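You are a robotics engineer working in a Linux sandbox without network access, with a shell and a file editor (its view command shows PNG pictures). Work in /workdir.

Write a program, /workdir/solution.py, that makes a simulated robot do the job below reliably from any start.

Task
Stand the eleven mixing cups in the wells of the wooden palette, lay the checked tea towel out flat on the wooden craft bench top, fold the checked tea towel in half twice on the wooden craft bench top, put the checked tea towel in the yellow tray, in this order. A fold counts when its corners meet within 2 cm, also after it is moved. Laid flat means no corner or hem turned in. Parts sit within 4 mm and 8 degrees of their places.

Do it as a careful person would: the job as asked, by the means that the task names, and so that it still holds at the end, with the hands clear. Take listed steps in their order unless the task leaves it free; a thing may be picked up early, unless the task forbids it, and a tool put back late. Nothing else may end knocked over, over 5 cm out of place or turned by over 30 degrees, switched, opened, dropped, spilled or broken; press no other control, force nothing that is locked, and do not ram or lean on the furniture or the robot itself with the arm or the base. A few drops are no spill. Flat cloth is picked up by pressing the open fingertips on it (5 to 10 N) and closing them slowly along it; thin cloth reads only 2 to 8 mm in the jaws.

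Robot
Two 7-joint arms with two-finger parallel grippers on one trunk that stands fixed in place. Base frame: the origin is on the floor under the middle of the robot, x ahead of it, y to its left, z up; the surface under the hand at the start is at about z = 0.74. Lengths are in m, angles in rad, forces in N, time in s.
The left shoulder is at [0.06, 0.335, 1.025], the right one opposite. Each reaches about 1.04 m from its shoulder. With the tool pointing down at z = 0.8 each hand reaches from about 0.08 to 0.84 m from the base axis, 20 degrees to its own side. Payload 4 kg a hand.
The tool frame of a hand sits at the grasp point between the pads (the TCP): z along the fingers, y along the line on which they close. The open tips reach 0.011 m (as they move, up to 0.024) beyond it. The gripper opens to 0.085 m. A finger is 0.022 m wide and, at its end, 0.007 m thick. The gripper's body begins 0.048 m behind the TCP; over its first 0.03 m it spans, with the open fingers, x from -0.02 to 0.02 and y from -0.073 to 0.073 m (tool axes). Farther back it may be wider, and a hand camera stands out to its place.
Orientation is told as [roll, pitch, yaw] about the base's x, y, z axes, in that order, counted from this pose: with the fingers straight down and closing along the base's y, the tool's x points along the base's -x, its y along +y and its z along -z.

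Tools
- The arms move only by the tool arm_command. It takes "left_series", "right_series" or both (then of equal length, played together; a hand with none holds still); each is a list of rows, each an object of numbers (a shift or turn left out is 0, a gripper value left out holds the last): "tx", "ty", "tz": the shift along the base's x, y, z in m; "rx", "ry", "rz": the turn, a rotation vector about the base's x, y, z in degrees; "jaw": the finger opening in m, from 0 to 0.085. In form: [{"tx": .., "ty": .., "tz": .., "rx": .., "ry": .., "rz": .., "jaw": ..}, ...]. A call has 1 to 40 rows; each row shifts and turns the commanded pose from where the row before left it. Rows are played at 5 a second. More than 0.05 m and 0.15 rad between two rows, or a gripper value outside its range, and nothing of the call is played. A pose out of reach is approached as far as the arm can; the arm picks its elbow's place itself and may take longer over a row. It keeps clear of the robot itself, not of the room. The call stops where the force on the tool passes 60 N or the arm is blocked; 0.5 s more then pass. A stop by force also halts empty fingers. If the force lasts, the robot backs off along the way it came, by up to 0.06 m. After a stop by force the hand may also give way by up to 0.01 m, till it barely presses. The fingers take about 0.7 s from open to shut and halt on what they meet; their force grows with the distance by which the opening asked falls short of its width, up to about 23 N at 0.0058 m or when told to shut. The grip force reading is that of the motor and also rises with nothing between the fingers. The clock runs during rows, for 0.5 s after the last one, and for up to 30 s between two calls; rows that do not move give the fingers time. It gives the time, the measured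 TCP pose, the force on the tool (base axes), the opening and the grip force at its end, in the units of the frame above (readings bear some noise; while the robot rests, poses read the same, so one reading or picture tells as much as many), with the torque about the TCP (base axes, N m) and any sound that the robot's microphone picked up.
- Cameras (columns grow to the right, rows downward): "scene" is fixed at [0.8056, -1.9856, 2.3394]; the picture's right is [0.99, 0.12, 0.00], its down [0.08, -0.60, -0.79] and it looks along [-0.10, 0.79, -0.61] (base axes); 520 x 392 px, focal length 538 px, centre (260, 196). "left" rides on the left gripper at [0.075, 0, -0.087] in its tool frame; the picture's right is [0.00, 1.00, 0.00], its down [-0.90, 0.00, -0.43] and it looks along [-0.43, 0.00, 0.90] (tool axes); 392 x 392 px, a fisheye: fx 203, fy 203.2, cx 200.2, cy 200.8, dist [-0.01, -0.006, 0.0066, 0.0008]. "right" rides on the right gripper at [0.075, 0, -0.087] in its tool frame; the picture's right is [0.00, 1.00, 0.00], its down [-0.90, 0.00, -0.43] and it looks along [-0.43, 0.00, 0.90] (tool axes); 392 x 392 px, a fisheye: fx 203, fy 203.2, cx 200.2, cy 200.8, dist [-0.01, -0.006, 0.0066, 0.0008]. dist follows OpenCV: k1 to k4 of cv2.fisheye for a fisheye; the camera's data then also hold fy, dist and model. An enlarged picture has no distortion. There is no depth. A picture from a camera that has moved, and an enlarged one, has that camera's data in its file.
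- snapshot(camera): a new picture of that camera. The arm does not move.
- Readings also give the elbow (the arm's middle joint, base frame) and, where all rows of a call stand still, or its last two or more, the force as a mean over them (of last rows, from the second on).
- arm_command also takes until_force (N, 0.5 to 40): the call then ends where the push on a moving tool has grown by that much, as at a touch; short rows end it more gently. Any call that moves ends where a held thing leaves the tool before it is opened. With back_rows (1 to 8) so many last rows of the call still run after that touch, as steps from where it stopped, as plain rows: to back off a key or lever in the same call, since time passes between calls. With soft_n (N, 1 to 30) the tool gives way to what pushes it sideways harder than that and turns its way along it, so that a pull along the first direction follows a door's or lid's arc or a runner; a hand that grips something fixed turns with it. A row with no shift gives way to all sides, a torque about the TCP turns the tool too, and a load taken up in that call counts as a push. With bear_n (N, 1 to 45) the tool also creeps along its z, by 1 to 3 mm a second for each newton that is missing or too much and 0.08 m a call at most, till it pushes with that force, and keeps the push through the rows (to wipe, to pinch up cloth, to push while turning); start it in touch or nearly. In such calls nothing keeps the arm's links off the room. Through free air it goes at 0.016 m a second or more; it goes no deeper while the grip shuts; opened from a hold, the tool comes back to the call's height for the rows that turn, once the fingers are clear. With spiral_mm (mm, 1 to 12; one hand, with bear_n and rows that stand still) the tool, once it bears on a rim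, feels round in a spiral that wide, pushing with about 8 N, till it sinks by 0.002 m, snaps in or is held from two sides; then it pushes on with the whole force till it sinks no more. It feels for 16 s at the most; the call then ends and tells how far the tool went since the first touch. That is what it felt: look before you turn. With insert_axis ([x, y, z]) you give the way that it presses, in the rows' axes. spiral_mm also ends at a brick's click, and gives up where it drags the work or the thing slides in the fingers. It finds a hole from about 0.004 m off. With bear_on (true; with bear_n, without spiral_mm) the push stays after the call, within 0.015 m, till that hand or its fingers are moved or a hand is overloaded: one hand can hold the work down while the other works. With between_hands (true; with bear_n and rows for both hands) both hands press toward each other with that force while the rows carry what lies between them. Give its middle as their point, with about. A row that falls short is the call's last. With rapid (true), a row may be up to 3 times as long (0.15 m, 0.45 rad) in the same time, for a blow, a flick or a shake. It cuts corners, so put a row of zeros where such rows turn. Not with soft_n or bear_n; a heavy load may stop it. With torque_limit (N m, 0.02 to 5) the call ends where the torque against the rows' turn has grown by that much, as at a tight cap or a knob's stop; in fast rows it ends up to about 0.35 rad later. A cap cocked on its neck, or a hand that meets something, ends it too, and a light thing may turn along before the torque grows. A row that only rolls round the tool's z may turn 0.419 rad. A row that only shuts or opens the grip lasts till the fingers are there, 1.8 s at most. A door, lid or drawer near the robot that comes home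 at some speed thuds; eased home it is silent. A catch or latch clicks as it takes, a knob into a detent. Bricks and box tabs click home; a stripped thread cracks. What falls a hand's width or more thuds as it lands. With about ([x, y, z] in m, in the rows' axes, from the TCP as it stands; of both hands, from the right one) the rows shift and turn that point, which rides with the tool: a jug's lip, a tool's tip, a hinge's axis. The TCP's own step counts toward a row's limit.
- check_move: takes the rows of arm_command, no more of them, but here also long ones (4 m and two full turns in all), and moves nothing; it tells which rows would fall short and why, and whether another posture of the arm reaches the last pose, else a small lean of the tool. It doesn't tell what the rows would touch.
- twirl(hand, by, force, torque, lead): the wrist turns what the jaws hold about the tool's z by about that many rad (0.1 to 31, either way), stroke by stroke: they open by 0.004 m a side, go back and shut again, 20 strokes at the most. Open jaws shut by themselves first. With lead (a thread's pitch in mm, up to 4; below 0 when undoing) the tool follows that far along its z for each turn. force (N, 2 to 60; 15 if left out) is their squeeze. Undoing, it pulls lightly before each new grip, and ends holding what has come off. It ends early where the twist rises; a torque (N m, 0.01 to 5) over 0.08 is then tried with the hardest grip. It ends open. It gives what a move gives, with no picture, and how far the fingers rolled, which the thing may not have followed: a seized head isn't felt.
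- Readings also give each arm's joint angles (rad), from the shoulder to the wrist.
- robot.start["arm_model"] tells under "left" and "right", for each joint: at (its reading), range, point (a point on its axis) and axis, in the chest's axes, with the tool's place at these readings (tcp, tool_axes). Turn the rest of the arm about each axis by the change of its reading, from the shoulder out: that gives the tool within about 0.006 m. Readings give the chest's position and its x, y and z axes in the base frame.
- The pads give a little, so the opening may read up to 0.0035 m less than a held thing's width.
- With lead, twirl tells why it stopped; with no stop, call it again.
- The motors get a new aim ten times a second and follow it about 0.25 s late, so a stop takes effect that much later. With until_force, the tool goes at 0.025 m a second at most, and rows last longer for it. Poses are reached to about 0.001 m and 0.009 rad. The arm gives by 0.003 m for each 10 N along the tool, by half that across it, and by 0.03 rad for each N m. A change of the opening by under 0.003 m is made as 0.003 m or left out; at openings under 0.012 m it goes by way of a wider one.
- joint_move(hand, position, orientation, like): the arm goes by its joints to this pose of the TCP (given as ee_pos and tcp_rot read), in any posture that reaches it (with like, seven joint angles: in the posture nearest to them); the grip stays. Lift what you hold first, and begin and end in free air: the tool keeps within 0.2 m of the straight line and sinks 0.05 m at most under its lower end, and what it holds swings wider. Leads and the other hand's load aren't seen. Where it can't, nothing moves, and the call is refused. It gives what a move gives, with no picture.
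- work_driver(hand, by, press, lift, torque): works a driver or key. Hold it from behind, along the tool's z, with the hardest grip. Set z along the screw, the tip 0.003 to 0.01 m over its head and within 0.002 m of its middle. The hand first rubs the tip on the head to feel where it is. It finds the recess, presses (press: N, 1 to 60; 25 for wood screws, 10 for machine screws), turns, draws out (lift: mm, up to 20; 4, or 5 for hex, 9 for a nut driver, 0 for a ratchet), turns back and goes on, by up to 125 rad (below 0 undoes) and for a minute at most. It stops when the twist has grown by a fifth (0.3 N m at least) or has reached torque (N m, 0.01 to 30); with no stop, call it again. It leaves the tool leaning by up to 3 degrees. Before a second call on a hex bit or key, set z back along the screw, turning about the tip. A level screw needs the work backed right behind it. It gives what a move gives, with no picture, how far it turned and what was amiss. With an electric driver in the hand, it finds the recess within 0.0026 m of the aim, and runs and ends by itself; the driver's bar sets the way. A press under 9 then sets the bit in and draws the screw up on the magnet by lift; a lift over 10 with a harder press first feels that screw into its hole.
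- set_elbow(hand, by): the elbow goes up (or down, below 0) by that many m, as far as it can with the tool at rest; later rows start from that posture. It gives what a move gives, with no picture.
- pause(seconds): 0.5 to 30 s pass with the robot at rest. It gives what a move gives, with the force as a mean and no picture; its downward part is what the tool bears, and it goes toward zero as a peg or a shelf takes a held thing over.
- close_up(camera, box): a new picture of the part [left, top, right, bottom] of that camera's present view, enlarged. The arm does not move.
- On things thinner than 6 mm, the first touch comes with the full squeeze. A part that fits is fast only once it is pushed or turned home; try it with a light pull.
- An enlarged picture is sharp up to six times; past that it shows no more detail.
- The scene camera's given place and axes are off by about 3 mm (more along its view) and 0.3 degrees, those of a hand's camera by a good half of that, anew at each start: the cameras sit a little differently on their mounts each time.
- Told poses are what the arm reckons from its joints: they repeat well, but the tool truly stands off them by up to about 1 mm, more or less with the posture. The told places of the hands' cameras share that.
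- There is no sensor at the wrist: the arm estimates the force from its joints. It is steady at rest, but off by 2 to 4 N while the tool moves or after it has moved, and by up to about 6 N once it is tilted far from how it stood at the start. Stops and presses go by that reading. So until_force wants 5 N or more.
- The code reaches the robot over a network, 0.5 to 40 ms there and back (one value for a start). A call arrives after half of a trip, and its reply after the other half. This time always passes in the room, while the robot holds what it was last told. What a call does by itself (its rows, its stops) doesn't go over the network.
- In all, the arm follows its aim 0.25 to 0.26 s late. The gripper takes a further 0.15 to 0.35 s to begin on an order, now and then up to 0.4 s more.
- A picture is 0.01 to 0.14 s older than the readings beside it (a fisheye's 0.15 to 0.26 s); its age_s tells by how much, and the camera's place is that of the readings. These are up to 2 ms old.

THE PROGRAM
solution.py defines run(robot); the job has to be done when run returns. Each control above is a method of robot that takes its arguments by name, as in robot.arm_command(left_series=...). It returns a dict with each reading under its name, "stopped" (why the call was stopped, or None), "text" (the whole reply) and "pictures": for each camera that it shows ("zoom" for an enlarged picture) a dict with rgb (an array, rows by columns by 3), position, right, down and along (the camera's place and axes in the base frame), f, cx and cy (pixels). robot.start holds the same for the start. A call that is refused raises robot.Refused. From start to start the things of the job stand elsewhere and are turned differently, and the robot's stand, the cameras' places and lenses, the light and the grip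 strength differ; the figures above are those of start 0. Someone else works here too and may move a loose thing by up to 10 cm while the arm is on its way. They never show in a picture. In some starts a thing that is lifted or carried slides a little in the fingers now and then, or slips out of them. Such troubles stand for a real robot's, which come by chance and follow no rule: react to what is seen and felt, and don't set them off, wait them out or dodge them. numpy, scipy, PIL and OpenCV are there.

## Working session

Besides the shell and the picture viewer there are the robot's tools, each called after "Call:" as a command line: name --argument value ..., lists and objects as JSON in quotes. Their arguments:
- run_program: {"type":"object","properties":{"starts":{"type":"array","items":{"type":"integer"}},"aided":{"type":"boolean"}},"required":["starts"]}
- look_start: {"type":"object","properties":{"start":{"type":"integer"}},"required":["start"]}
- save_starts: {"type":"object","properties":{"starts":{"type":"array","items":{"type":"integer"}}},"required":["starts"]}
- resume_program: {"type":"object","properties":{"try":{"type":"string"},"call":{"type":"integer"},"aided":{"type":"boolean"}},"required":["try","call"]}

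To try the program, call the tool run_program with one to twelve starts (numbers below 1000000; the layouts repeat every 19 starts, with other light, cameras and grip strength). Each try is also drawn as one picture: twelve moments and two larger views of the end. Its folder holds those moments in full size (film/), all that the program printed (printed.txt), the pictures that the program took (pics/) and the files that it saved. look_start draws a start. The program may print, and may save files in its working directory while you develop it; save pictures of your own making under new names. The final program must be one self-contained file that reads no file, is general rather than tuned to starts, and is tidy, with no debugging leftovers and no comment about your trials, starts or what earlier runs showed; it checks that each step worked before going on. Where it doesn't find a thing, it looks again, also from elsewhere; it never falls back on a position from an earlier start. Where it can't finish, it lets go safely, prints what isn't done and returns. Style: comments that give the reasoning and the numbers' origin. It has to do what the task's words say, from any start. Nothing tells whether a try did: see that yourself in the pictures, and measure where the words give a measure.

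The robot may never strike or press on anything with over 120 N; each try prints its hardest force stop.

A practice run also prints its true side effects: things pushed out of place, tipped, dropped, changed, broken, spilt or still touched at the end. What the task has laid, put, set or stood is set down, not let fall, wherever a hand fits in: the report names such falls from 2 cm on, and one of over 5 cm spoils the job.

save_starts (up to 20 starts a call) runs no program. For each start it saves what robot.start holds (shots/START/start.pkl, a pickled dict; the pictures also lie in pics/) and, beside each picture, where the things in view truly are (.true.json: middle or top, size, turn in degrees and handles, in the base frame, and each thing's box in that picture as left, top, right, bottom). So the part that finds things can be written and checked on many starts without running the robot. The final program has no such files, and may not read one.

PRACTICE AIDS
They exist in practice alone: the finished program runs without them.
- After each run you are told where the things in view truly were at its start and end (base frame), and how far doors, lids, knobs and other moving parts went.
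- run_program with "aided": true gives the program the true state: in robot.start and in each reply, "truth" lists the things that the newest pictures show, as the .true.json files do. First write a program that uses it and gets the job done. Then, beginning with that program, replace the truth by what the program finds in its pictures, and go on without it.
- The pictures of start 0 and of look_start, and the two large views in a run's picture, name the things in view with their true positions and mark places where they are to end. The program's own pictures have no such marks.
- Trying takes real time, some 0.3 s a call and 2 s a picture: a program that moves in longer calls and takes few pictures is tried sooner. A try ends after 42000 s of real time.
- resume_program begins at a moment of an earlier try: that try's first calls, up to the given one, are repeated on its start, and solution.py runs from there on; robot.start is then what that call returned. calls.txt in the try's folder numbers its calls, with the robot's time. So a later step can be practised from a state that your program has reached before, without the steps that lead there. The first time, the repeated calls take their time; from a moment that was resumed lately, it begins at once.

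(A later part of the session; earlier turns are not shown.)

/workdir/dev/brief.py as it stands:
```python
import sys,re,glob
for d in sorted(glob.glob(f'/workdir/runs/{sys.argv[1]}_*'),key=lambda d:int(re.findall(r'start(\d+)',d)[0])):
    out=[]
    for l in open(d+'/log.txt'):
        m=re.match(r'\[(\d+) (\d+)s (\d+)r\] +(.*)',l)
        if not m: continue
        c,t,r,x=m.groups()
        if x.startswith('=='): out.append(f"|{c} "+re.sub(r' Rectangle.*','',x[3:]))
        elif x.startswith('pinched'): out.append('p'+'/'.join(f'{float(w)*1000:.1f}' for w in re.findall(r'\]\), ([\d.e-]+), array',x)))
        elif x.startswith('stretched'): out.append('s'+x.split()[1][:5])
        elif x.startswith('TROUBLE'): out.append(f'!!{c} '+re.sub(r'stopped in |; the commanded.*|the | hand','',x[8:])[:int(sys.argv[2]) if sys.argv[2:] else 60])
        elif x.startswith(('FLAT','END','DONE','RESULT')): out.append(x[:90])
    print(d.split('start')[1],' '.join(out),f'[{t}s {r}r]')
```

Call:
run_program --starts '[0,1,2,3,4,5,7,8,9,10,11,12]' --aided true

```text
start 0: the program ran to its end; ended at 179 s after 117 calls; force stops 0; side effects: towel tray was pushed out of place; cup towel is still touched; picture: runs/010_start0/film.png
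truly, at the start (base frame, m): mixing cup middle [0.408, -0.211, 0.764], turned -147.0 degrees; mixing cup middle [0.354, -0.295, 0.756], turned 93.0 degrees; mixing cup middle [0.403, -0.363, 0.764], turned 1.0 degrees; mixing cup middle [0.418, -0.429, 0.764], turned -90.0 degrees; mixing cup middle [0.587, -0.161, 0.756], turned -178.0 degrees; mixing cup middle [0.474, -0.33, 0.764], turned -90.0 degrees; mixing cup middle [0.478, -0.422, 0.764], turned 21.0 degrees; mixing cup middle [0.483, -0.229, 0.764], turned 86.0 degrees; mixing cup middle [0.53, -0.297, 0.764], turned -90.0 degrees; mixing cup middle [0.53, -0.363, 0.764], turned -90.0 degrees; mixing cup middle [0.53, -0.429, 0.764], turned -90.0 degrees; checked tea towel middle [0.595, -0.036, 0.759], its own corners [[0.561, -0.076, 0.741], [0.527, 0.037, 0.741], [0.594, 0.078, 0.742], [0.683, -0.137, 0.741]], 30% lying open; wooden craft bench top top [0.745, -0.005, 0.74], turned -90.0 degrees; towel tray top [0.608, 0.261, 0.744], turned -85.0 degrees; cup board middle [0.56, -0.33, 0.748], turned -90.0 degrees; wooden palette middle [0.65, -0.33, 0.758], turned -90.0 degrees
truly, at the end (base frame, m): mixing cup middle [0.408, -0.211, 0.764], turned -147.0 degrees; mixing cup middle [0.354, -0.295, 0.756], turned 93.0 degrees; mixing cup middle [0.403, -0.363, 0.764], turned 1.0 degrees; mixing cup middle [0.418, -0.429, 0.764], turned -90.0 degrees; mixing cup middle [0.595, -0.176, 0.756], turned 133.0 degrees; mixing cup middle [0.474, -0.33, 0.764], turned -90.0 degrees; mixing cup middle [0.478, -0.422, 0.764], turned 21.0 degrees; mixing cup middle [0.483, -0.229, 0.764], turned 86.0 degrees; mixing cup middle [0.53, -0.297, 0.764], turned -90.0 degrees; mixing cup middle [0.53, -0.363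, 0.764], turned -90.0 degrees; mixing cup middle [0.53, -0.429, 0.764], turned -90.0 degrees; checked tea towel middle [0.582, 0.038, 0.742], its own corners [[0.746, -0.107, 0.74], [0.389, -0.11, 0.743], [0.385, 0.186, 0.742], [0.763, 0.167, 0.747]], 94% lying open; wooden craft bench top top [0.745, -0.005, 0.74], turned -90.0 degrees; towel tray top [0.608, 0.436, 0.744], turned -85.0 degrees; wooden palette middle [0.65, -0.33, 0.758], turned -90.0 degrees; yellow tray middle [0.608, 0.436, 0.752], turned -85.0 degrees

start 1: the program ran to its end; ended at 215 s after 146 calls; force stops 0; side effects: none; picture: runs/010_start1/film.png
truly, at the start (base frame, m): mixing cup middle [0.463, -0.306, 0.764], turned 117.0 degrees; mixing cup middle [0.418, -0.397, 0.764], turned -90.0 degrees; mixing cup middle [0.418, -0.463, 0.764], turned -90.0 degrees; mixing cup middle [0.416, -0.52, 0.764], turned 84.0 degrees; mixing cup middle [0.608, -0.579, 0.758], turned -169.0 degrees; mixing cup middle [0.474, -0.43, 0.764], turned -90.0 degrees; mixing cup middle [0.474, -0.496, 0.764], turned -90.0 degrees; mixing cup middle [0.355, -0.315, 0.756], turned -91.0 degrees; mixing cup middle [0.53, -0.397, 0.764], turned -90.0 degrees; mixing cup middle [0.53, -0.463, 0.764], turned -90.0 degrees; mixing cup middle [0.53, -0.529, 0.764], turned -90.0 degrees; checked tea towel middle [0.646, -0.134, 0.757], its own corners [[0.622, -0.179, 0.741], [0.564, -0.06, 0.741], [0.603, -0.065, 0.759], [0.772, -0.184, 0.741]], 29% lying open; wooden craft bench top top [0.745, -0.105, 0.74], turned -90.0 degrees; towel tray top [0.544, 0.139, 0.744], turned -90.0 degrees; yellow tray middle [0.544, 0.139, 0.752], turned -90.0 degrees; cup board middle [0.56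, -0.43, 0.748], turned -90.0 degrees
truly, at the end (base frame, m): mixing cup middle [0.463, -0.306, 0.764], turned 117.0 degrees; mixing cup middle [0.418, -0.397, 0.764], turned -90.0 degrees; mixing cup middle [0.418, -0.463, 0.764], turned -90.0 degrees; mixing cup middle [0.416, -0.52, 0.764], turned 84.0 degrees; mixing cup middle [0.608, -0.579, 0.758], turned -169.0 degrees; mixing cup middle [0.474, -0.43, 0.764], turned -90.0 degrees; mixing cup middle [0.474, -0.496, 0.764], turned -90.0 degrees; mixing cup middle [0.355, -0.315, 0.756], turned -91.0 degrees; mixing cup middle [0.53, -0.397, 0.764], turned -90.0 degrees; mixing cup middle [0.53, -0.463, 0.764], turned -90.0 degrees; mixing cup middle [0.53, -0.529, 0.764], turned -90.0 degrees; checked tea towel middle [0.535, 0.139, 0.752], its own corners [[0.424, 0.148, 0.745], [0.476, 0.222, 0.753], [0.459, 0.187, 0.748], [0.432, 0.167, 0.752]], 24% lying open; wooden craft bench top top [0.745, -0.105, 0.74], turned -90.0 degrees; towel tray top [0.542, 0.138, 0.744], turned -90.0 degrees; yellow tray middle [0.542, 0.138, 0.752], turned -90.0 degrees; cup board middle [0.56, -0.43, 0.748], turned -90.0 degrees

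start 2: the program ran to its end; ended at 168 s after 107 calls; force stops 0; side effects: towel tray was pushed out of place; cup towel is still touched; picture: runs/010_start2/film.png
truly, at the start (base frame, m): mixing cup middle [0.368, -0.381, 0.764], turned -90.0 degrees; mixing cup middle [0.368, -0.447, 0.764], turned -90.0 degrees; mixing cup middle [0.336, -0.522, 0.764], turned 130.0 degrees; mixing cup middle [0.368, -0.579, 0.764], turned -90.0 degrees; mixing cup middle [0.424, -0.414, 0.764], turned -90.0 degrees; mixing cup middle [0.424, -0.48, 0.764], turned -90.0 degrees; mixing cup middle [0.424, -0.546, 0.764], turned -90.0 degrees; mixing cup middle [0.427, -0.349, 0.764], turned -12.0 degrees; mixing cup middle [0.48, -0.447, 0.764], turned -90.0 degrees; mixing cup middle [0.48, -0.513, 0.764], turned -90.0 degrees; mixing cup middle [0.474, -0.596, 0.764], turned -4.0 degrees; checked tea towel middle [0.599, -0.192, 0.761], its own corners [[0.572, -0.221, 0.741], [0.534, -0.13, 0.776], [0.591, -0.073, 0.741], [0.679, -0.294, 0.741]], 28% lying open; wooden craft bench top top [0.695, -0.155, 0.74], turned -90.0 degrees; towel tray top [0.519, 0.185, 0.744], turned -82.0 degrees; cup board middle [0.51, -0.48, 0.748], turned -90.0 degrees; wooden palette middle [0.6, -0.48, 0.758], turned -90.0 degrees
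truly, at the end (base frame, m): mixing cup middle [0.368, -0.381, 0.764], turned -90.0 degrees; mixing cup middle [0.368, -0.447, 0.764], turned -90.0 degrees; mixing cup middle [0.336, -0.522, 0.764], turned 130.0 degrees; mixing cup middle [0.368, -0.579, 0.764], turned -90.0 degrees; mixing cup middle [0.424, -0.414, 0.764], turned -90.0 degrees; mixing cup middle [0.424, -0.48, 0.764], turned -90.0 degrees; mixing cup middle [0.424, -0.546, 0.764], turned -90.0 degrees; mixing cup middle [0.427, -0.349, 0.764], turned -12.0 degrees; mixing cup middle [0.48, -0.447, 0.764], turned -90.0 degrees; mixing cup middle [0.48, -0.513, 0.764], turned -90.0 degrees; mixing cup middle [0.474, -0.596, 0.764], turned -4.0 degrees; checked tea towel middle [0.46, -0.166, 0.756], its own corners [[0.396, -0.295, 0.741], [0.395, -0.151, 0.823], [0.445, -0.16, 0.82], [0.414, -0.283, 0.757]], 28% lying open; wooden craft bench top top [0.695, -0.155, 0.74], turned -90.0 degrees; towel tray top [0.519, 0.294, 0.744], turned -82.0 degrees; cup board middle [0.51, -0.48, 0.748], turned -90.0 degrees; wooden palette middle [0.6, -0.48, 0.758], turned -90.0 degrees

start 3: the program ran to its end; ended at 230 s after 156 calls; force stops 0; side effects: towel tray was pushed out of place; picture: runs/010_start3/film.png
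truly, at the start (base frame, m): mixing cup middle [0.558, -0.28, 0.758], turned 146.0 degrees; mixing cup middle [0.418, -0.397, 0.764], turned -90.0 degrees; mixing cup middle [0.418, -0.463, 0.764], turned -90.0 degrees; mixing cup middle [0.396, -0.524, 0.764], turned -11.0 degrees; mixing cup middle [0.482, -0.3, 0.764], turned -10.0 degrees; mixing cup middle [0.474, -0.43, 0.764], turned -90.0 degrees; mixing cup middle [0.474, -0.496, 0.764], turned -90.0 degrees; mixing cup middle [0.47, -0.55, 0.764], turned 97.0 degrees; mixing cup middle [0.53, -0.397, 0.764], turned -90.0 degrees; mixing cup middle [0.53, -0.463, 0.764], turned -90.0 degrees; mixing cup middle [0.53, -0.529, 0.764], turned -90.0 degrees; checked tea towel middle [0.65, -0.147, 0.76], its own corners [[0.618, -0.178, 0.741], [0.562, -0.067, 0.756], [0.619, -0.065, 0.742], [0.757, -0.226, 0.741]], 31% lying open; wooden craft bench top top [0.745, -0.105, 0.74], turned -90.0 degrees; towel tray top [0.588, 0.241, 0.744], turned -85.0 degrees; cup board middle [0.56, -0.43, 0.748], turned -90.0 degrees; wooden palette middle [0.65, -0.43, 0.758], turned -90.0 degrees
truly, at the end (base frame, m): mixing cup middle [0.558, -0.28, 0.758], turned 146.0 degrees; mixing cup middle [0.418, -0.397, 0.764], turned -90.0 degrees; mixing cup middle [0.418, -0.463, 0.764], turned -90.0 degrees; mixing cup middle [0.396, -0.524, 0.764], turned -11.0 degrees; mixing cup middle [0.482, -0.3, 0.764], turned -10.0 degrees; mixing cup middle [0.474, -0.43, 0.764], turned -90.0 degrees; mixing cup middle [0.474, -0.496, 0.764], turned -90.0 degrees; mixing cup middle [0.47, -0.55, 0.764], turned 97.0 degrees; mixing cup middle [0.53, -0.397, 0.764], turned -90.0 degrees; mixing cup middle [0.53, -0.463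, 0.764], turned -90.0 degrees; mixing cup middle [0.53, -0.529, 0.764], turned -90.0 degrees; checked tea towel middle [0.619, 0.007, 0.741], its own corners [[0.425, 0.152, 0.741], [0.807, 0.146, 0.741], [0.806, -0.143, 0.741], [0.423, -0.136, 0.744]], 99% lying open; wooden craft bench top top [0.745, -0.105, 0.74], turned -90.0 degrees; towel tray top [0.588, 0.34, 0.744], turned -85.0 degrees; cup board middle [0.56, -0.43, 0.748], turned -90.0 degrees; wooden palette middle [0.65, -0.43, 0.758], turned -90.0 degrees

start 4: the program ran to its end; ended at 213 s after 141 calls; force stops 0; side effects: towel tray was pushed out of place; picture: runs/010_start4/film.png
truly, at the start (base frame, m): mixing cup middle [0.355, -0.293, 0.756], turned 95.0 degrees; mixing cup middle [0.45, -0.326, 0.764], turned -92.0 degrees; mixing cup middle [0.407, -0.406, 0.764], turned 35.0 degrees; mixing cup middle [0.393, -0.484, 0.764], turned -5.0 degrees; mixing cup middle [0.472, -0.266, 0.764], turned -44.0 degrees; mixing cup middle [0.478, -0.398, 0.764], turned 11.0 degrees; mixing cup middle [0.471, -0.491, 0.764], turned 134.0 degrees; mixing cup middle [0.53, -0.281, 0.764], turned -90.0 degrees; mixing cup middle [0.53, -0.347, 0.764], turned -90.0 degrees; mixing cup middle [0.53, -0.413, 0.764], turned -90.0 degrees; mixing cup middle [0.53, -0.479, 0.764], turned -90.0 degrees; checked tea towel middle [0.58, -0.103, 0.755], its own corners [[0.546, -0.114, 0.741], [0.549, 0.009, 0.742], [0.574, -0.009, 0.766], [0.675, -0.221, 0.741]], 31% lying open; wooden craft bench top top [0.745, -0.055, 0.74], turned -90.0 degrees; towel tray top [0.562, 0.213, 0.744], turned -103.0 degrees; cup board middle [0.56, -0.38, 0.748], turned -90.0 degrees; wooden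 palette middle [0.65, -0.38, 0.758], turned -90.0 degrees
truly, at the end (base frame, m): mixing cup middle [0.355, -0.293, 0.756], turned 95.0 degrees; mixing cup middle [0.45, -0.326, 0.764], turned -92.0 degrees; mixing cup middle [0.407, -0.406, 0.764], turned 35.0 degrees; mixing cup middle [0.393, -0.484, 0.764], turned -5.0 degrees; mixing cup middle [0.472, -0.266, 0.764], turned -44.0 degrees; mixing cup middle [0.478, -0.398, 0.764], turned 11.0 degrees; mixing cup middle [0.471, -0.491, 0.764], turned 134.0 degrees; mixing cup middle [0.53, -0.281, 0.764], turned -90.0 degrees; mixing cup middle [0.53, -0.347, 0.764], turned -90.0 degrees; mixing cup middle [0.53, -0.413, 0.764], turned -90.0 degrees; mixing cup middle [0.53, -0.479, 0.764], turned -90.0 degrees; checked tea towel middle [0.555, -0.016, 0.741], its own corners [[0.409, -0.214, 0.741], [0.406, 0.18, 0.741], [0.701, 0.183, 0.741], [0.696, -0.211, 0.741]], 99% lying open; wooden craft bench top top [0.745, -0.055, 0.74], turned -90.0 degrees; towel tray top [0.563, 0.397, 0.744], turned -103.0 degrees; cup board middle [0.56, -0.38, 0.748], turned -90.0 degrees; wooden palette middle [0.65, -0.38, 0.758], turned -90.0 degrees

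start 5: the program ran to its end; ended at 208 s after 141 calls; force stops 0; side effects: towel tray was pushed out of place; picture: runs/010_start5/film.png
truly, at the start (base frame, m): mixing cup middle [0.368, -0.331, 0.764], turned -90.0 degrees; mixing cup middle [0.368, -0.397, 0.764], turned -90.0 degrees; mixing cup middle [0.336, -0.478, 0.764], turned -91.0 degrees; mixing cup middle [0.368, -0.529, 0.764], turned -90.0 degrees; mixing cup middle [0.422, -0.309, 0.764], turned -26.0 degrees; mixing cup middle [0.428, -0.379, 0.764], turned -16.0 degrees; mixing cup middle [0.416, -0.549, 0.764], turned 102.0 degrees; mixing cup middle [0.48, -0.331, 0.764], turned -90.0 degrees; mixing cup middle [0.48, -0.397, 0.764], turned -90.0 degrees; mixing cup middle [0.417, -0.488, 0.764], turned 96.0 degrees; mixing cup middle [0.48, -0.529, 0.764], turned -90.0 degrees; checked tea towel middle [0.54, -0.084, 0.758], its own corners [[0.523, -0.113, 0.741], [0.479, 0.004, 0.741], [0.54, 0.028, 0.741], [0.642, -0.193, 0.741]], 28% lying open; wooden craft bench top top [0.695, -0.105, 0.74], turned -90.0 degrees; towel tray top [0.502, 0.22, 0.744], turned -77.0 degrees; yellow tray middle [0.502, 0.22, 0.752], turned -77.0 degrees; cup board middle [0.51, -0.43, 0.748], turned -90.0 degrees
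truly, at the end (base frame, m): mixing cup middle [0.368, -0.331, 0.764], turned -90.0 degrees; mixing cup middle [0.368, -0.397, 0.764], turned -90.0 degrees; mixing cup middle [0.336, -0.478, 0.764], turned -91.0 degrees; mixing cup middle [0.368, -0.529, 0.764], turned -90.0 degrees; mixing cup middle [0.422, -0.309, 0.764], turned -26.0 degrees; mixing cup middle [0.428, -0.379, 0.764], turned -16.0 degrees; mixing cup middle [0.416, -0.549, 0.764], turned 102.0 degrees; mixing cup middle [0.48, -0.331, 0.764], turned -90.0 degrees; mixing cup middle [0.48, -0.397, 0.764], turned -90.0 degrees; mixing cup middle [0.417, -0.488, 0.764], turned 96.0 degrees; mixing cup middle [0.48, -0.529, 0.764], turned -90.0 degrees; checked tea towel middle [0.534, -0.059, 0.741], its own corners [[0.388, -0.255, 0.741], [0.387, 0.138, 0.741], [0.679, 0.141, 0.741], [0.678, -0.254, 0.741]], 100% lying open; wooden craft bench top top [0.695, -0.105, 0.74], turned -90.0 degrees; towel tray top [0.501, 0.354, 0.744], turned -77.0 degrees; cup board middle [0.51, -0.43, 0.748], turned -90.0 degrees; wooden palette middle [0.6, -0.43, 0.758], turned -90.0 degrees

start 7: the program ran to its end; ended at 245 s after 167 calls; force stops 0; side effects: towel tray was pushed out of place; picture: runs/010_start7/film.png
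truly, at the start (base frame, m): mixing cup middle [0.345, -0.265, 0.756], turned -15.0 degrees; mixing cup middle [0.306, -0.384, 0.756], turned -84.0 degrees; mixing cup middle [0.302, -0.48, 0.756], turned 67.0 degrees; mixing cup middle [0.345, -0.532, 0.764], turned -67.0 degrees; mixing cup middle [0.447, -0.341, 0.764], turned -95.0 degrees; mixing cup middle [0.402, -0.417, 0.764], turned 132.0 degrees; mixing cup middle [0.424, -0.496, 0.764], turned -90.0 degrees; mixing cup middle [0.473, -0.281, 0.758], turned -147.0 degrees; mixing cup middle [0.48, -0.397, 0.764], turned -90.0 degrees; mixing cup middle [0.48, -0.463, 0.764], turned -90.0 degrees; mixing cup middle [0.48, -0.529, 0.764], turned -90.0 degrees; checked tea towel middle [0.537, -0.111, 0.758], its own corners [[0.526, -0.122, 0.741], [0.477, -0.033, 0.741], [0.52, -0.011, 0.749], [0.627, -0.194, 0.741]], 30% lying open; wooden craft bench top top [0.695, -0.105, 0.74], turned -90.0 degrees; towel tray top [0.548, 0.223, 0.744], turned -116.0 degrees; wooden palette middle [0.6, -0.43, 0.758], turned -90.0 degrees; cup board middle [0.51, -0.43, 0.748], turned -90.0 degrees
truly, at the end (base frame, m): mixing cup middle [0.345, -0.265, 0.756], turned -15.0 degrees; mixing cup middle [0.306, -0.384, 0.756], turned -84.0 degrees; mixing cup middle [0.302, -0.48, 0.756], turned 67.0 degrees; mixing cup middle [0.345, -0.532, 0.764], turned -67.0 degrees; mixing cup middle [0.447, -0.341, 0.764], turned -95.0 degrees; mixing cup middle [0.402, -0.417, 0.764], turned 132.0 degrees; mixing cup middle [0.424, -0.496, 0.764], turned -90.0 degrees; mixing cup middle [0.473, -0.281, 0.758], turned -147.0 degrees; mixing cup middle [0.48, -0.397, 0.764], turned -90.0 degrees; mixing cup middle [0.48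, -0.463, 0.764], turned -90.0 degrees; mixing cup middle [0.48, -0.529, 0.764], turned -90.0 degrees; checked tea towel middle [0.474, -0.001, 0.741], its own corners [[0.376, -0.199, 0.741], [0.377, 0.195, 0.741], [0.616, 0.198, 0.741], [0.601, -0.185, 0.741]], 90% lying open; wooden craft bench top top [0.695, -0.105, 0.74], turned -90.0 degrees; towel tray top [0.55, 0.375, 0.744], turned -116.0 degrees; cup board middle [0.51, -0.43, 0.748], turned -90.0 degrees; wooden palette middle [0.6, -0.43, 0.758], turned -90.0 degrees

start 8: the program ran to its end; ended at 198 s after 119 calls; force stops 0; side effects: towel tray was pushed out of place; picture: runs/010_start8/film.png
truly, at the start (base frame, m): mixing cup middle [0.413, -0.396, 0.764], turned -87.0 degrees; mixing cup middle [0.418, -0.447, 0.764], turned -90.0 degrees; mixing cup middle [0.418, -0.513, 0.764], turned -90.0 degrees; mixing cup middle [0.418, -0.579, 0.764], turned -90.0 degrees; mixing cup middle [0.474, -0.414, 0.764], turned -90.0 degrees; mixing cup middle [0.474, -0.48, 0.764], turned -90.0 degrees; mixing cup middle [0.474, -0.546, 0.764], turned -90.0 degrees; mixing cup middle [0.539, -0.359, 0.764], turned 171.0 degrees; mixing cup middle [0.534, -0.467, 0.764], turned -54.0 degrees; mixing cup middle [0.469, -0.598, 0.764], turned -20.0 degrees; mixing cup middle [0.53, -0.579, 0.764], turned -90.0 degrees; checked tea towel middle [0.652, -0.197, 0.759], its own corners [[0.615, -0.238, 0.741], [0.587, -0.115, 0.741], [0.631, -0.101, 0.741], [0.739, -0.264, 0.741]], 32% lying open; towel tray top [0.614, 0.079, 0.744], turned -119.0 degrees; cup board middle [0.56, -0.48, 0.748], turned -90.0 degrees; wooden palette middle [0.65, -0.48, 0.758], turned -90.0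 degrees; yellow tray middle [0.614, 0.079, 0.752], turned -119.0 degrees
truly, at the end (base frame, m): mixing cup middle [0.413, -0.396, 0.764], turned -87.0 degrees; mixing cup middle [0.418, -0.447, 0.764], turned -90.0 degrees; mixing cup middle [0.418, -0.513, 0.764], turned -90.0 degrees; mixing cup middle [0.418, -0.579, 0.764], turned -90.0 degrees; mixing cup middle [0.474, -0.414, 0.764], turned -90.0 degrees; mixing cup middle [0.474, -0.48, 0.764], turned -90.0 degrees; mixing cup middle [0.474, -0.546, 0.764], turned -90.0 degrees; mixing cup middle [0.539, -0.359, 0.764], turned 171.0 degrees; mixing cup middle [0.534, -0.467, 0.764], turned -54.0 degrees; mixing cup middle [0.469, -0.598, 0.764], turned -20.0 degrees; mixing cup middle [0.53, -0.579, 0.764], turned -90.0 degrees; checked tea towel middle [0.637, -0.012, 0.743], its own corners [[0.816, -0.091, 0.741], [0.444, -0.133, 0.741], [0.442, 0.133, 0.741], [0.818, 0.118, 0.741]], 83% lying open; wooden craft bench top top [0.745, -0.155, 0.74], turned -90.0 degrees; towel tray top [0.614, 0.323, 0.744], turned -119.0 degrees; cup board middle [0.56, -0.48, 0.748], turned -90.0 degrees; wooden palette middle [0.65, -0.48, 0.758], turned -90.0 degrees

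start 9: the program ran to its end; ended at 222 s after 155 calls; force stops 0; side effects: towel tray was pushed out of place; picture: runs/010_start9/film.png
truly, at the start (base frame, m): mixing cup middle [0.318, -0.331, 0.764], turned -90.0 degrees; mixing cup middle [0.318, -0.397, 0.764], turned -90.0 degrees; mixing cup middle [0.255, -0.47, 0.756], turned -90.0 degrees; mixing cup middle [0.318, -0.529, 0.764], turned -90.0 degrees; mixing cup middle [0.374, -0.324, 0.764], turned 180.0 degrees; mixing cup middle [0.441, -0.506, 0.764], turned 73.0 degrees; mixing cup middle [0.374, -0.496, 0.764], turned -90.0 degrees; mixing cup middle [0.43, -0.296, 0.764], turned 91.0 degrees; mixing cup middle [0.43, -0.397, 0.764], turned -90.0 degrees; mixing cup middle [0.42, -0.45, 0.764], turned -179.0 degrees; mixing cup middle [0.389, -0.548, 0.764], turned 99.0 degrees; checked tea towel middle [0.537, -0.16, 0.757], its own corners [[0.498, -0.223, 0.741], [0.468, -0.08, 0.741], [0.525, -0.077, 0.741], [0.665, -0.236, 0.741]], 32% lying open; wooden craft bench top top [0.645, -0.105, 0.74], turned -90.0 degrees; towel tray top [0.43, 0.187, 0.744], turned -87.0 degrees; yellow tray middle [0.43, 0.187, 0.752], turned -87.0 degrees; cup board middle [0.46, -0.43, 0.748], turned -90.0 degrees
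truly, at the end (base frame, m): mixing cup middle [0.318, -0.331, 0.764], turned -90.0 degrees; mixing cup middle [0.318, -0.397, 0.764], turned -90.0 degrees; mixing cup middle [0.255, -0.47, 0.756], turned -90.0 degrees; mixing cup middle [0.318, -0.529, 0.764], turned -90.0 degrees; mixing cup middle [0.374, -0.324, 0.764], turned 180.0 degrees; mixing cup middle [0.441, -0.506, 0.764], turned 73.0 degrees; mixing cup middle [0.374, -0.496, 0.764], turned -90.0 degrees; mixing cup middle [0.43, -0.296, 0.764], turned 91.0 degrees; mixing cup middle [0.43, -0.397, 0.764], turned -90.0 degrees; mixing cup middle [0.42, -0.45, 0.764], turned -179.0 degrees; mixing cup middle [0.389, -0.548, 0.764], turned 99.0 degrees; checked tea towel middle [0.579, 0.004, 0.742], its own corners [[0.438, -0.195, 0.741], [0.439, 0.202, 0.741], [0.687, 0.199, 0.741], [0.682, -0.192, 0.741]], 90% lying open; wooden craft bench top top [0.645, -0.105, 0.74], turned -90.0 degrees; towel tray top [0.43, 0.335, 0.744], turned -87.0 degrees; cup board middle [0.46, -0.43, 0.748], turned -90.0 degrees; wooden palette middle [0.55, -0.43, 0.758], turned -90.0 degrees

start 10: the program ran to its end; ended at 262 s after 195 calls; force stops 0; side effects: towel tray was pushed out of place; picture: runs/010_start10/film.png
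truly, at the start (base frame, m): mixing cup middle [0.418, -0.381, 0.764], turned -90.0 degrees; mixing cup middle [0.418, -0.447, 0.764], turned -90.0 degrees; mixing cup middle [0.418, -0.513, 0.764], turned -90.0 degrees; mixing cup middle [0.418, -0.579, 0.764], turned -90.0 degrees; mixing cup middle [0.478, -0.315, 0.756], turned -177.0 degrees; mixing cup middle [0.474, -0.48, 0.764], turned -90.0 degrees; mixing cup middle [0.474, -0.546, 0.764], turned -90.0 degrees; mixing cup middle [0.53, -0.381, 0.764], turned -90.0 degrees; mixing cup middle [0.53, -0.447, 0.764], turned -90.0 degrees; mixing cup middle [0.478, -0.423, 0.764], turned 105.0 degrees; mixing cup middle [0.53, -0.579, 0.764], turned -90.0 degrees; checked tea towel middle [0.652, -0.183, 0.757], its own corners [[0.614, -0.223, 0.741], [0.572, -0.1, 0.753], [0.622, -0.093, 0.741], [0.783, -0.215, 0.741]], 32% lying open; wooden craft bench top top [0.745, -0.155, 0.74], turned -90.0 degrees; towel tray top [0.548, 0.173, 0.744], turned -84.0 degrees; cup board middle [0.56, -0.48, 0.748], turned -90.0 degrees; wooden palette middle [0.65, -0.48, 0.758], turned -90.0 degrees
truly, at the end (base frame, m): mixing cup middle [0.418, -0.381, 0.764], turned -90.0 degrees; mixing cup middle [0.418, -0.447, 0.764], turned -90.0 degrees; mixing cup middle [0.418, -0.513, 0.764], turned -90.0 degrees; mixing cup middle [0.418, -0.579, 0.764], turned -90.0 degrees; mixing cup middle [0.479, -0.315, 0.756], turned -177.0 degrees; mixing cup middle [0.474, -0.48, 0.764], turned -90.0 degrees; mixing cup middle [0.474, -0.546, 0.764], turned -90.0 degrees; mixing cup middle [0.53, -0.381, 0.764], turned -90.0 degrees; mixing cup middle [0.53, -0.447, 0.764], turned -90.0 degrees; mixing cup middle [0.478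, -0.423, 0.764], turned 105.0 degrees; mixing cup middle [0.53, -0.579, 0.764], turned -90.0 degrees; checked tea towel middle [0.617, -0.063, 0.743], its own corners [[0.478, -0.261, 0.743], [0.475, 0.135, 0.745], [0.726, 0.134, 0.741], [0.735, -0.254, 0.748]], 90% lying open; wooden craft bench top top [0.745, -0.155, 0.74], turned -90.0 degrees; towel tray top [0.548, 0.287, 0.744], turned -84.0 degrees; cup board middle [0.56, -0.48, 0.748], turned -90.0 degrees; wooden palette middle [0.65, -0.48, 0.758], turned -90.0 degrees

start 11: the program ran to its end; ended at 277 s after 200 calls; force stops 0; side effects: none; picture: runs/010_start11/film.png
truly, at the start (base frame, m): mixing cup middle [0.368, -0.381, 0.764], turned -90.0 degrees; mixing cup middle [0.304, -0.443, 0.756], turned -91.0 degrees; mixing cup middle [0.372, -0.501, 0.764], turned 5.0 degrees; mixing cup middle [0.368, -0.579, 0.764], turned -90.0 degrees; mixing cup middle [0.424, -0.414, 0.764], turned -90.0 degrees; mixing cup middle [0.424, -0.48, 0.764], turned -90.0 degrees; mixing cup middle [0.424, -0.546, 0.764], turned -90.0 degrees; mixing cup middle [0.421, -0.363, 0.764], turned -1.0 degrees; mixing cup middle [0.48, -0.447, 0.764], turned -90.0 degrees; mixing cup middle [0.48, -0.513, 0.764], turned -90.0 degrees; mixing cup middle [0.48, -0.579, 0.764], turned -90.0 degrees; checked tea towel middle [0.561, -0.141, 0.757], its own corners [[0.527, -0.194, 0.745], [0.498, -0.046, 0.741], [0.529, -0.031, 0.758], [0.681, -0.23, 0.741]], 31% lying open; wooden craft bench top top [0.695, -0.155, 0.74], turned -90.0 degrees; towel tray top [0.507, 0.115, 0.744], turned -62.0 degrees; cup board middle [0.51, -0.48, 0.748], turned -90.0 degrees; wooden palette middle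 [0.6, -0.48, 0.758], turned -90.0 degrees
truly, at the end (base frame, m): mixing cup middle [0.368, -0.381, 0.764], turned -90.0 degrees; mixing cup middle [0.304, -0.443, 0.756], turned -91.0 degrees; mixing cup middle [0.372, -0.501, 0.764], turned 5.0 degrees; mixing cup middle [0.368, -0.579, 0.764], turned -90.0 degrees; mixing cup middle [0.424, -0.414, 0.764], turned -90.0 degrees; mixing cup middle [0.424, -0.48, 0.764], turned -90.0 degrees; mixing cup middle [0.424, -0.546, 0.764], turned -90.0 degrees; mixing cup middle [0.421, -0.363, 0.764], turned -1.0 degrees; mixing cup middle [0.48, -0.447, 0.764], turned -90.0 degrees; mixing cup middle [0.48, -0.513, 0.764], turned -90.0 degrees; mixing cup middle [0.48, -0.579, 0.764], turned -90.0 degrees; checked tea towel middle [0.48, 0.09, 0.753], its own corners [[0.368, 0.102, 0.766], [0.423, 0.107, 0.754], [0.373, 0.024, 0.761], [0.356, 0.061, 0.758]], 28% lying open; wooden craft bench top top [0.695, -0.155, 0.74], turned -90.0 degrees; towel tray top [0.51, 0.116, 0.744], turned -62.0 degrees; yellow tray middle [0.51, 0.116, 0.752], turned -62.0 degrees; cup board middle [0.51, -0.48, 0.748], turned -90.0 degrees

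start 12: the program ran to its end; ended at 226 s after 154 calls; force stops 0; side effects: towel tray was pushed out of place; picture: runs/010_start12/film.png
truly, at the start (base frame, m): mixing cup middle [0.349, -0.29, 0.764], turned -65.0 degrees; mixing cup middle [0.35, -0.347, 0.764], turned -13.0 degrees; mixing cup middle [0.32, -0.409, 0.758], turned -118.0 degrees; mixing cup middle [0.363, -0.491, 0.764], turned -48.0 degrees; mixing cup middle [0.424, -0.314, 0.764], turned -90.0 degrees; mixing cup middle [0.424, -0.38, 0.764], turned -90.0 degrees; mixing cup middle [0.424, -0.446, 0.764], turned -90.0 degrees; mixing cup middle [0.523, -0.212, 0.756], turned 7.0 degrees; mixing cup middle [0.48, -0.347, 0.764], turned -90.0 degrees; mixing cup middle [0.48, -0.413, 0.764], turned -90.0 degrees; mixing cup middle [0.48, -0.479, 0.764], turned -90.0 degrees; checked tea towel middle [0.582, -0.093, 0.757], its own corners [[0.558, -0.13, 0.741], [0.527, 0.016, 0.747], [0.579, 0.001, 0.753], [0.689, -0.182, 0.741]], 28% lying open; wooden craft bench top top [0.695, -0.055, 0.74], turned -90.0 degrees; towel tray top [0.529, 0.286, 0.744], turned -61.0 degrees; cup board middle [0.51, -0.38, 0.748], turned -90.0 degrees; wooden palette middle [0.6, -0.38, 0.758], turned -90.0 degrees
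truly, at the end (base frame, m): mixing cup middle [0.349, -0.29, 0.764], turned -65.0 degrees; mixing cup middle [0.35, -0.347, 0.764], turned -13.0 degrees; mixing cup middle [0.32, -0.409, 0.758], turned -118.0 degrees; mixing cup middle [0.363, -0.491, 0.764], turned -48.0 degrees; mixing cup middle [0.424, -0.314, 0.764], turned -90.0 degrees; mixing cup middle [0.424, -0.38, 0.764], turned -90.0 degrees; mixing cup middle [0.424, -0.446, 0.764], turned -90.0 degrees; mixing cup middle [0.52, -0.227, 0.756], turned 51.0 degrees; mixing cup middle [0.48, -0.347, 0.764], turned -90.0 degrees; mixing cup middle [0.48, -0.413, 0.764], turned -90.0 degrees; mixing cup middle [0.48, -0.479, 0.764], turned -90.0 degrees; checked tea towel middle [0.458, -0.002, 0.743], its own corners [[0.331, -0.198, 0.741], [0.339, 0.174, 0.756], [0.605, 0.195, 0.741], [0.599, -0.202, 0.743]], 91% lying open; wooden craft bench top top [0.695, -0.055, 0.74], turned -90.0 degrees; towel tray top [0.531, 0.428, 0.744], turned -61.0 degrees; cup board middle [0.51, -0.38, 0.748], turned -90.0 degrees; wooden palette middle [0.6, -0.38, 0.758], turned -90.0 degrees
```

Call:
resume_program --try "009_start6" --call 74 --aided true

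```text
start 6: the program ran to its end; ended at 110 s after 8 calls; force stops 0; side effects: towel tray was pushed out of place; picture: runs/011_start6/film.png
truly, at the start (base frame, m): mixing cup middle [0.37, -0.241, 0.758], turned -164.0 degrees; mixing cup middle [0.418, -0.297, 0.764], turned -90.0 degrees; mixing cup middle [0.429, -0.344, 0.764], turned -93.0 degrees; mixing cup middle [0.418, -0.429, 0.764], turned -90.0 degrees; mixing cup middle [0.476, -0.244, 0.764], turned -93.0 degrees; mixing cup middle [0.474, -0.33, 0.764], turned -90.0 degrees; mixing cup middle [0.474, -0.396, 0.764], turned -90.0 degrees; mixing cup middle [0.459, -0.493, 0.756], turned 177.0 degrees; mixing cup middle [0.53, -0.297, 0.764], turned -90.0 degrees; mixing cup middle [0.53, -0.363, 0.764], turned -90.0 degrees; mixing cup middle [0.53, -0.429, 0.764], turned -90.0 degrees; checked tea towel middle [0.577, -0.058, 0.756], its own corners [[0.531, -0.104, 0.741], [0.517, 0.024, 0.741], [0.614, 0.052, 0.741], [0.62, -0.138, 0.741]], 29% lying open; wooden craft bench top top [0.745, -0.005, 0.74], turned -90.0 degrees; towel tray top [0.552, 0.279, 0.744], turned -86.0 degrees; yellow tray middle [0.552, 0.279, 0.752], turned -86.0 degrees; cup board middle [0.56, -0.33, 0.748], turned -90.0 degrees
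truly, at the end (base frame, m): mixing cup middle [0.37, -0.241, 0.758], turned -164.0 degrees; mixing cup middle [0.418, -0.297, 0.764], turned -90.0 degrees; mixing cup middle [0.429, -0.344, 0.764], turned -93.0 degrees; mixing cup middle [0.418, -0.429, 0.764], turned -90.0 degrees; mixing cup middle [0.476, -0.244, 0.764], turned -93.0 degrees; mixing cup middle [0.474, -0.33, 0.764], turned -90.0 degrees; mixing cup middle [0.474, -0.396, 0.764], turned -90.0 degrees; mixing cup middle [0.459, -0.493, 0.756], turned 177.0 degrees; mixing cup middle [0.53, -0.297, 0.764], turned -90.0 degrees; mixing cup middle [0.53, -0.363, 0.764], turned -90.0 degrees; mixing cup middle [0.53, -0.429, 0.764], turned -90.0 degrees; checked tea towel middle [0.585, 0.05, 0.742], its own corners [[0.775, -0.103, 0.742], [0.391, -0.077, 0.741], [0.4, 0.204, 0.744], [0.775, 0.189, 0.741]], 96% lying open; wooden craft bench top top [0.745, -0.005, 0.74], turned -90.0 degrees; towel tray top [0.553, 0.439, 0.744], turned -86.0 degrees; cup board middle [0.56, -0.33, 0.748], turned -90.0 degrees; wooden palette middle [0.65, -0.33, 0.758], turned -90.0 degrees
```

```bash
cd /workdir && python3 dev/brief.py 010; cat runs/011_start6/log.txt | cut -c1-250; ls -la --time-style=full-iso runs/011_start6 | head; ls -la --time-style=full-iso runs/010_start1 | head -8
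```

```text
0 |29 unravel p4.8 p2.0 s0.432 |60 by hem 0.275 -1 [(0.05, 0.046), (0.05, 0.046)] p7.2/4.0 |75 smooth 8.0 [ 0.0624 -0.0165] |87 by hem 0.254 1 [(0.04, 0.049), (0.04, 0.049)] p2.7/2.4 |102 smooth 6.0 [-0.0785  0.0359] FLAT |113 fold 1 p1.2/2.0 END Slipped('the left hand holds no cloth') [179s 1522r]
1 |29 unravel p3.1 p1.9 s0.434 |60 by hem 0.312 -1 [(0.055, 0.0), (0.05, 0.046)] p1.5/2.8 s0.351 |76 smooth 8.0 [ 0.0806 -0.0539] FLAT |87 fold 1 p3.1/2.5 |105 fold 2 p8.1 |130 carry p7.7 [214s 1990r]
2 |29 unravel p8.7 p7.6 s0.401 |60 by hem 0.325 -1 [(0.04, 0.049), (0.04, 0.049)] p5.3/3.9 |75 smooth 8.0 [ 0.0605 -0.069 ] FLAT |86 fold 1 p2.5/2.5 |102 fold 2 p6.4 END Trouble('left hand out of reach, approached as far as the arm can: row 19 (row 19: the [168s 1543r]
3 |29 unravel p3.0 p1.9 s0.419 |60 by hem 0.319 -1 [(0.055, 0.0), (0.04, 0.049)] p2.2/2.2 s0.343 |76 smooth 7.5 [0.0843 0.    ] |88 by hem 0.361 -1 [(0.04, 0.049), (0.04, 0.049)] p3.0/3.0 |103 smooth 7.5 [0.0716 0.    ] |115 by hem 0.364 -1 [(0.05, 0.058), (0.05, 0.058)] p4.1/3.3 |130 smooth 7.5 [0.0798 0.    ] |142 by hem 0.261 1 [(0.05, 0.046), (0.05, 0.046)] p2.2/5.9 END OutOfTime() [230s 2074r]
4 |29 unravel p8.4 p6.0 s0.403 |60 by hem 0.309 -1 [(0.055, 0.0), (0.05, 0.058)] p8.1/9.6 s0.352 |76 smooth 8.0 [ 0.1166 -0.0362] |88 by hem 0.354 1 [(0.05, 0.046), (0.05, 0.046)] p10.5/2.7 |103 smooth 8.0 [-0.0753 -0.0163] |115 by hem 0.354 1 [(0.05, 0.058), (0.05, 0.058)] p5.7/3.9 |130 smooth 8.0 [-0.06   -0.0096] END OutOfTime() [213s 1917r]
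5 |29 unravel p8.0 p2.1 s0.409 |60 by hem 0.306 -1 [(0.055, 0.0), (0.05, 0.058)] p2.4/2.4 s0.327 |76 smooth 8.0 [ 0.1036 -0.0885] |88 by hem 0.35 1 [(0.05, 0.058), (0.05, 0.058)] p2.4/3.2 |103 smooth 8.0 [-0.0699 -0.0563] |115 by hem 0.351 1 [(0.05, 0.046), (0.05, 0.046)] p10.5/2.4 |130 smooth 8.0 [-0.0723 -0.05  ] END OutOfTime() [208s 1918r]
7 |29 unravel p5.6 p8.8 s0.387 |60 smooth 8.0 [-0.0625 -0.0988] |72 by hem 0.355 -1 [(0.05, 0.058), (0.05, 0.058)] p8.4/10.4 |87 smooth 8.0 [ 0.0796 -0.0528] |99 by hem 0.351 1 [(0.05, 0.046), (0.05, 0.046)] p10.4/2.8 |114 smooth 8.0 [-0.0645 -0.0494] |126 by hem 0.358 1 [(0.05, 0.058), (0.05, 0.058)] p2.4/5.6 |141 smooth 8.0 [-0.0665 -0.046 ] |153 by hem 0.356 -1 [(0.04, 0.049), (0.04, 0.049)] p3.2/2.8 END OutOfTime() [245s 2128r]
8 |31 unravel p7.6 p2.5 s0.396 |62 by hem 0.3 -1 [(0.055, 0.0), (0.04, 0.049)] p6.4/2.5 s0.323 |78 by hem 0.233 1 [(0.04, 0.049), (0.04, 0.049)] p2.5/2.8 |93 smooth 5.5 [-0.0775  0.    ] |105 by hem 0.228 1 [(0.04, 0.049), (0.04, 0.049)] p2.5/3.1 END OutOfTime() [198s 1908r]
9 |29 unravel p1.9 p2.7 s0.432 |60 by hem 0.3 -1 [(0.05, 0.058), (0.05, 0.058)] p2.4/10.0 |75 smooth 8.0 [ 0.1132 -0.084 ] |87 by hem 0.352 1 [(0.04, 0.049), (0.04, 0.049)] p2.7/2.4 |102 smooth 8.0 [-0.0641 -0.0571] |114 by hem 0.357 -1 [(0.05, 0.046), (0.05, 0.046)] p2.4/2.4 |129 smooth 8.0 [ 0.0783 -0.0524] |141 by hem 0.359 1 [(0.05, 0.058), (0.05, 0.058)] p3.5/2.4 END OutOfTime() [222s 1900r]
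10 |29 unravel p2.0 p2.4 s0.412 |60 by hem 0.306 -1 [(0.05, 0.058), (0.05, 0.058)] p2.4/3.6 |75 smooth 7.0 [0.0704 0.    ] |87 by hem 0.299 1 [(0.04, 0.049), (0.04, 0.049)] p2.4/3.6 |102 smooth 7.0 [-0.0741  0.    ] |114 by hem 0.252 -1 [(0.05, 0.058), (0.05, 0.058)] !!115 right out of reach, approached as far as arm can: row 5 (row |122 smooth 7.5 [0.06 0.  ] |134 by hem 0.329 1 [(0.04, 0.049), (0.04, 0.049)] p2.4/5.2 |149 smooth 7.5 [-0.062  0.   ] |161 by hem 0.258 -1 [(0.05, 0.046), (0.05, 0.046)] !!162 left out of reach, approached as far as arm can: row 5 (row  |169 smooth 8.0 [ 0.06  -0.068] |181 by hem 0.359 1 [(0.04, 0.049), (0.04, 0.049)] p4.0/2.8 END OutOfTime() [262s 2115r]
11 |29 unravel p3.2 p2.5 s0.424 |60 by hem 0.336 -1 [(0.055, 0.0), (0.04, 0.049)] p2.5/2.9 s0.351 |76 smooth 8.0 [ 0.0955 -0.0661] |88 by hem 0.354 1 [(0.05, 0.046), (0.05, 0.046)] p10.1/2.9 |103 smooth 8.0 [-0.0621 -0.0571] |115 by hem 0.358 1 [(0.05, 0.046), (0.05, 0.046)] p9.7/2.9 |130 smooth 8.0 [-0.0747 -0.052 ] FLAT |141 fold 1 p3.6/2.9 |159 fold 2 p5.0 |184 carry p3.6 [276s 2399r]
12 |27 unravel p2.5 p6.5 s0.396 |58 by hem 0.308 -1 [(0.055, 0.0), (0.04, 0.049)] p6.8/2.5 s0.343 |74 smooth 6.0 [ 0.1352 -0.0078] |86 by hem 0.305 -1 [(0.05, 0.058), (0.05, 0.058)] p2.8/3.1 |101 smooth 8.0 [ 0.0964 -0.0389] |113 by hem 0.355 1 [(0.04, 0.049), (0.04, 0.049)] p5.9/2.5 |128 smooth 8.0 [-0.0626 -0.0005] |140 by hem 0.359 -1 [(0.04, 0.049), (0.04, 0.049)] p4.7/4.7 END OutOfTime() [226s 2097r]
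[8 110s 665r] look [([0.771, 0.189], 1, 0.07), ([0.773, -0.103], 2, 0.14), ([0.388, -0.077], 1, 0.2), ([0.4, 0.202], 0, 0.23)] hems [6.0, 8.0, 8.0, 6.0, 6.0, 8.0]
[8 110s 665r]   TRUE  [[0.775, -0.103, 0.742], [0.391, -0.077, 0.741], [0.4, 0.204, 0.744], [0.775, 0.189, 0.741]] 0.96 0.752
[8 110s 665r] END OutOfTime()
total 3648
drwxr-xr-x  4 agent agent    4096 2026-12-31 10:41:30.234344861 +0000 .
drwxr-xr-x 56 agent agent    4096 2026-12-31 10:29:45.414376514 +0000 ..
-rw-r--r--  1 agent agent    1699 1970-01-01 00:00:00.000000000 +0000 calls.txt
-rw-r--r--  1 agent agent 2309397 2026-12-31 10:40:50.424752705 +0000 d001_towel.pkl
drwxr-xr-x  2 agent agent    4096 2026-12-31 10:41:30.226344861 +0000 film
-rw-r--r--  1 agent agent 1262873 1970-01-01 00:00:00.000000000 +0000 film.png
-rw-r--r--  1 agent agent     319 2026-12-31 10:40:51.161031969 +0000 log.txt
drwxr-xr-x  2 agent agent    4096 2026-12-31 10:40:50.302801691 +0000 pics
-rw-r--r--  1 agent agent       0 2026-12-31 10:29:45.945766938 +0000 printed.txt
total 20004
drwxr-xr-x  4 agent agent    4096 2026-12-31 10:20:54.038400377 +0000 .
drwxr-xr-x 56 agent agent    4096 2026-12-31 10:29:45.414376514 +0000 ..
-rw-r--r--  1 agent agent    3159 1970-01-01 00:00:00.000000000 +0000 calls.txt
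-rw-r--r--  1 agent agent 2309418 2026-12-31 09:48:50.596473254 +0000 d001_towel.pkl
-rw-r--r--  1 agent agent 2309418 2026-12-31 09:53:20.453685430 +0000 d002_towel.pkl
-rw-r--r--  1 agent agent 2309418 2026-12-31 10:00:30.919647568 +0000 d003_towel.pkl
-rw-r--r--  1 agent agent 2309418 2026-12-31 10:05:43.422441272 +0000 d004_towel.pkl
```

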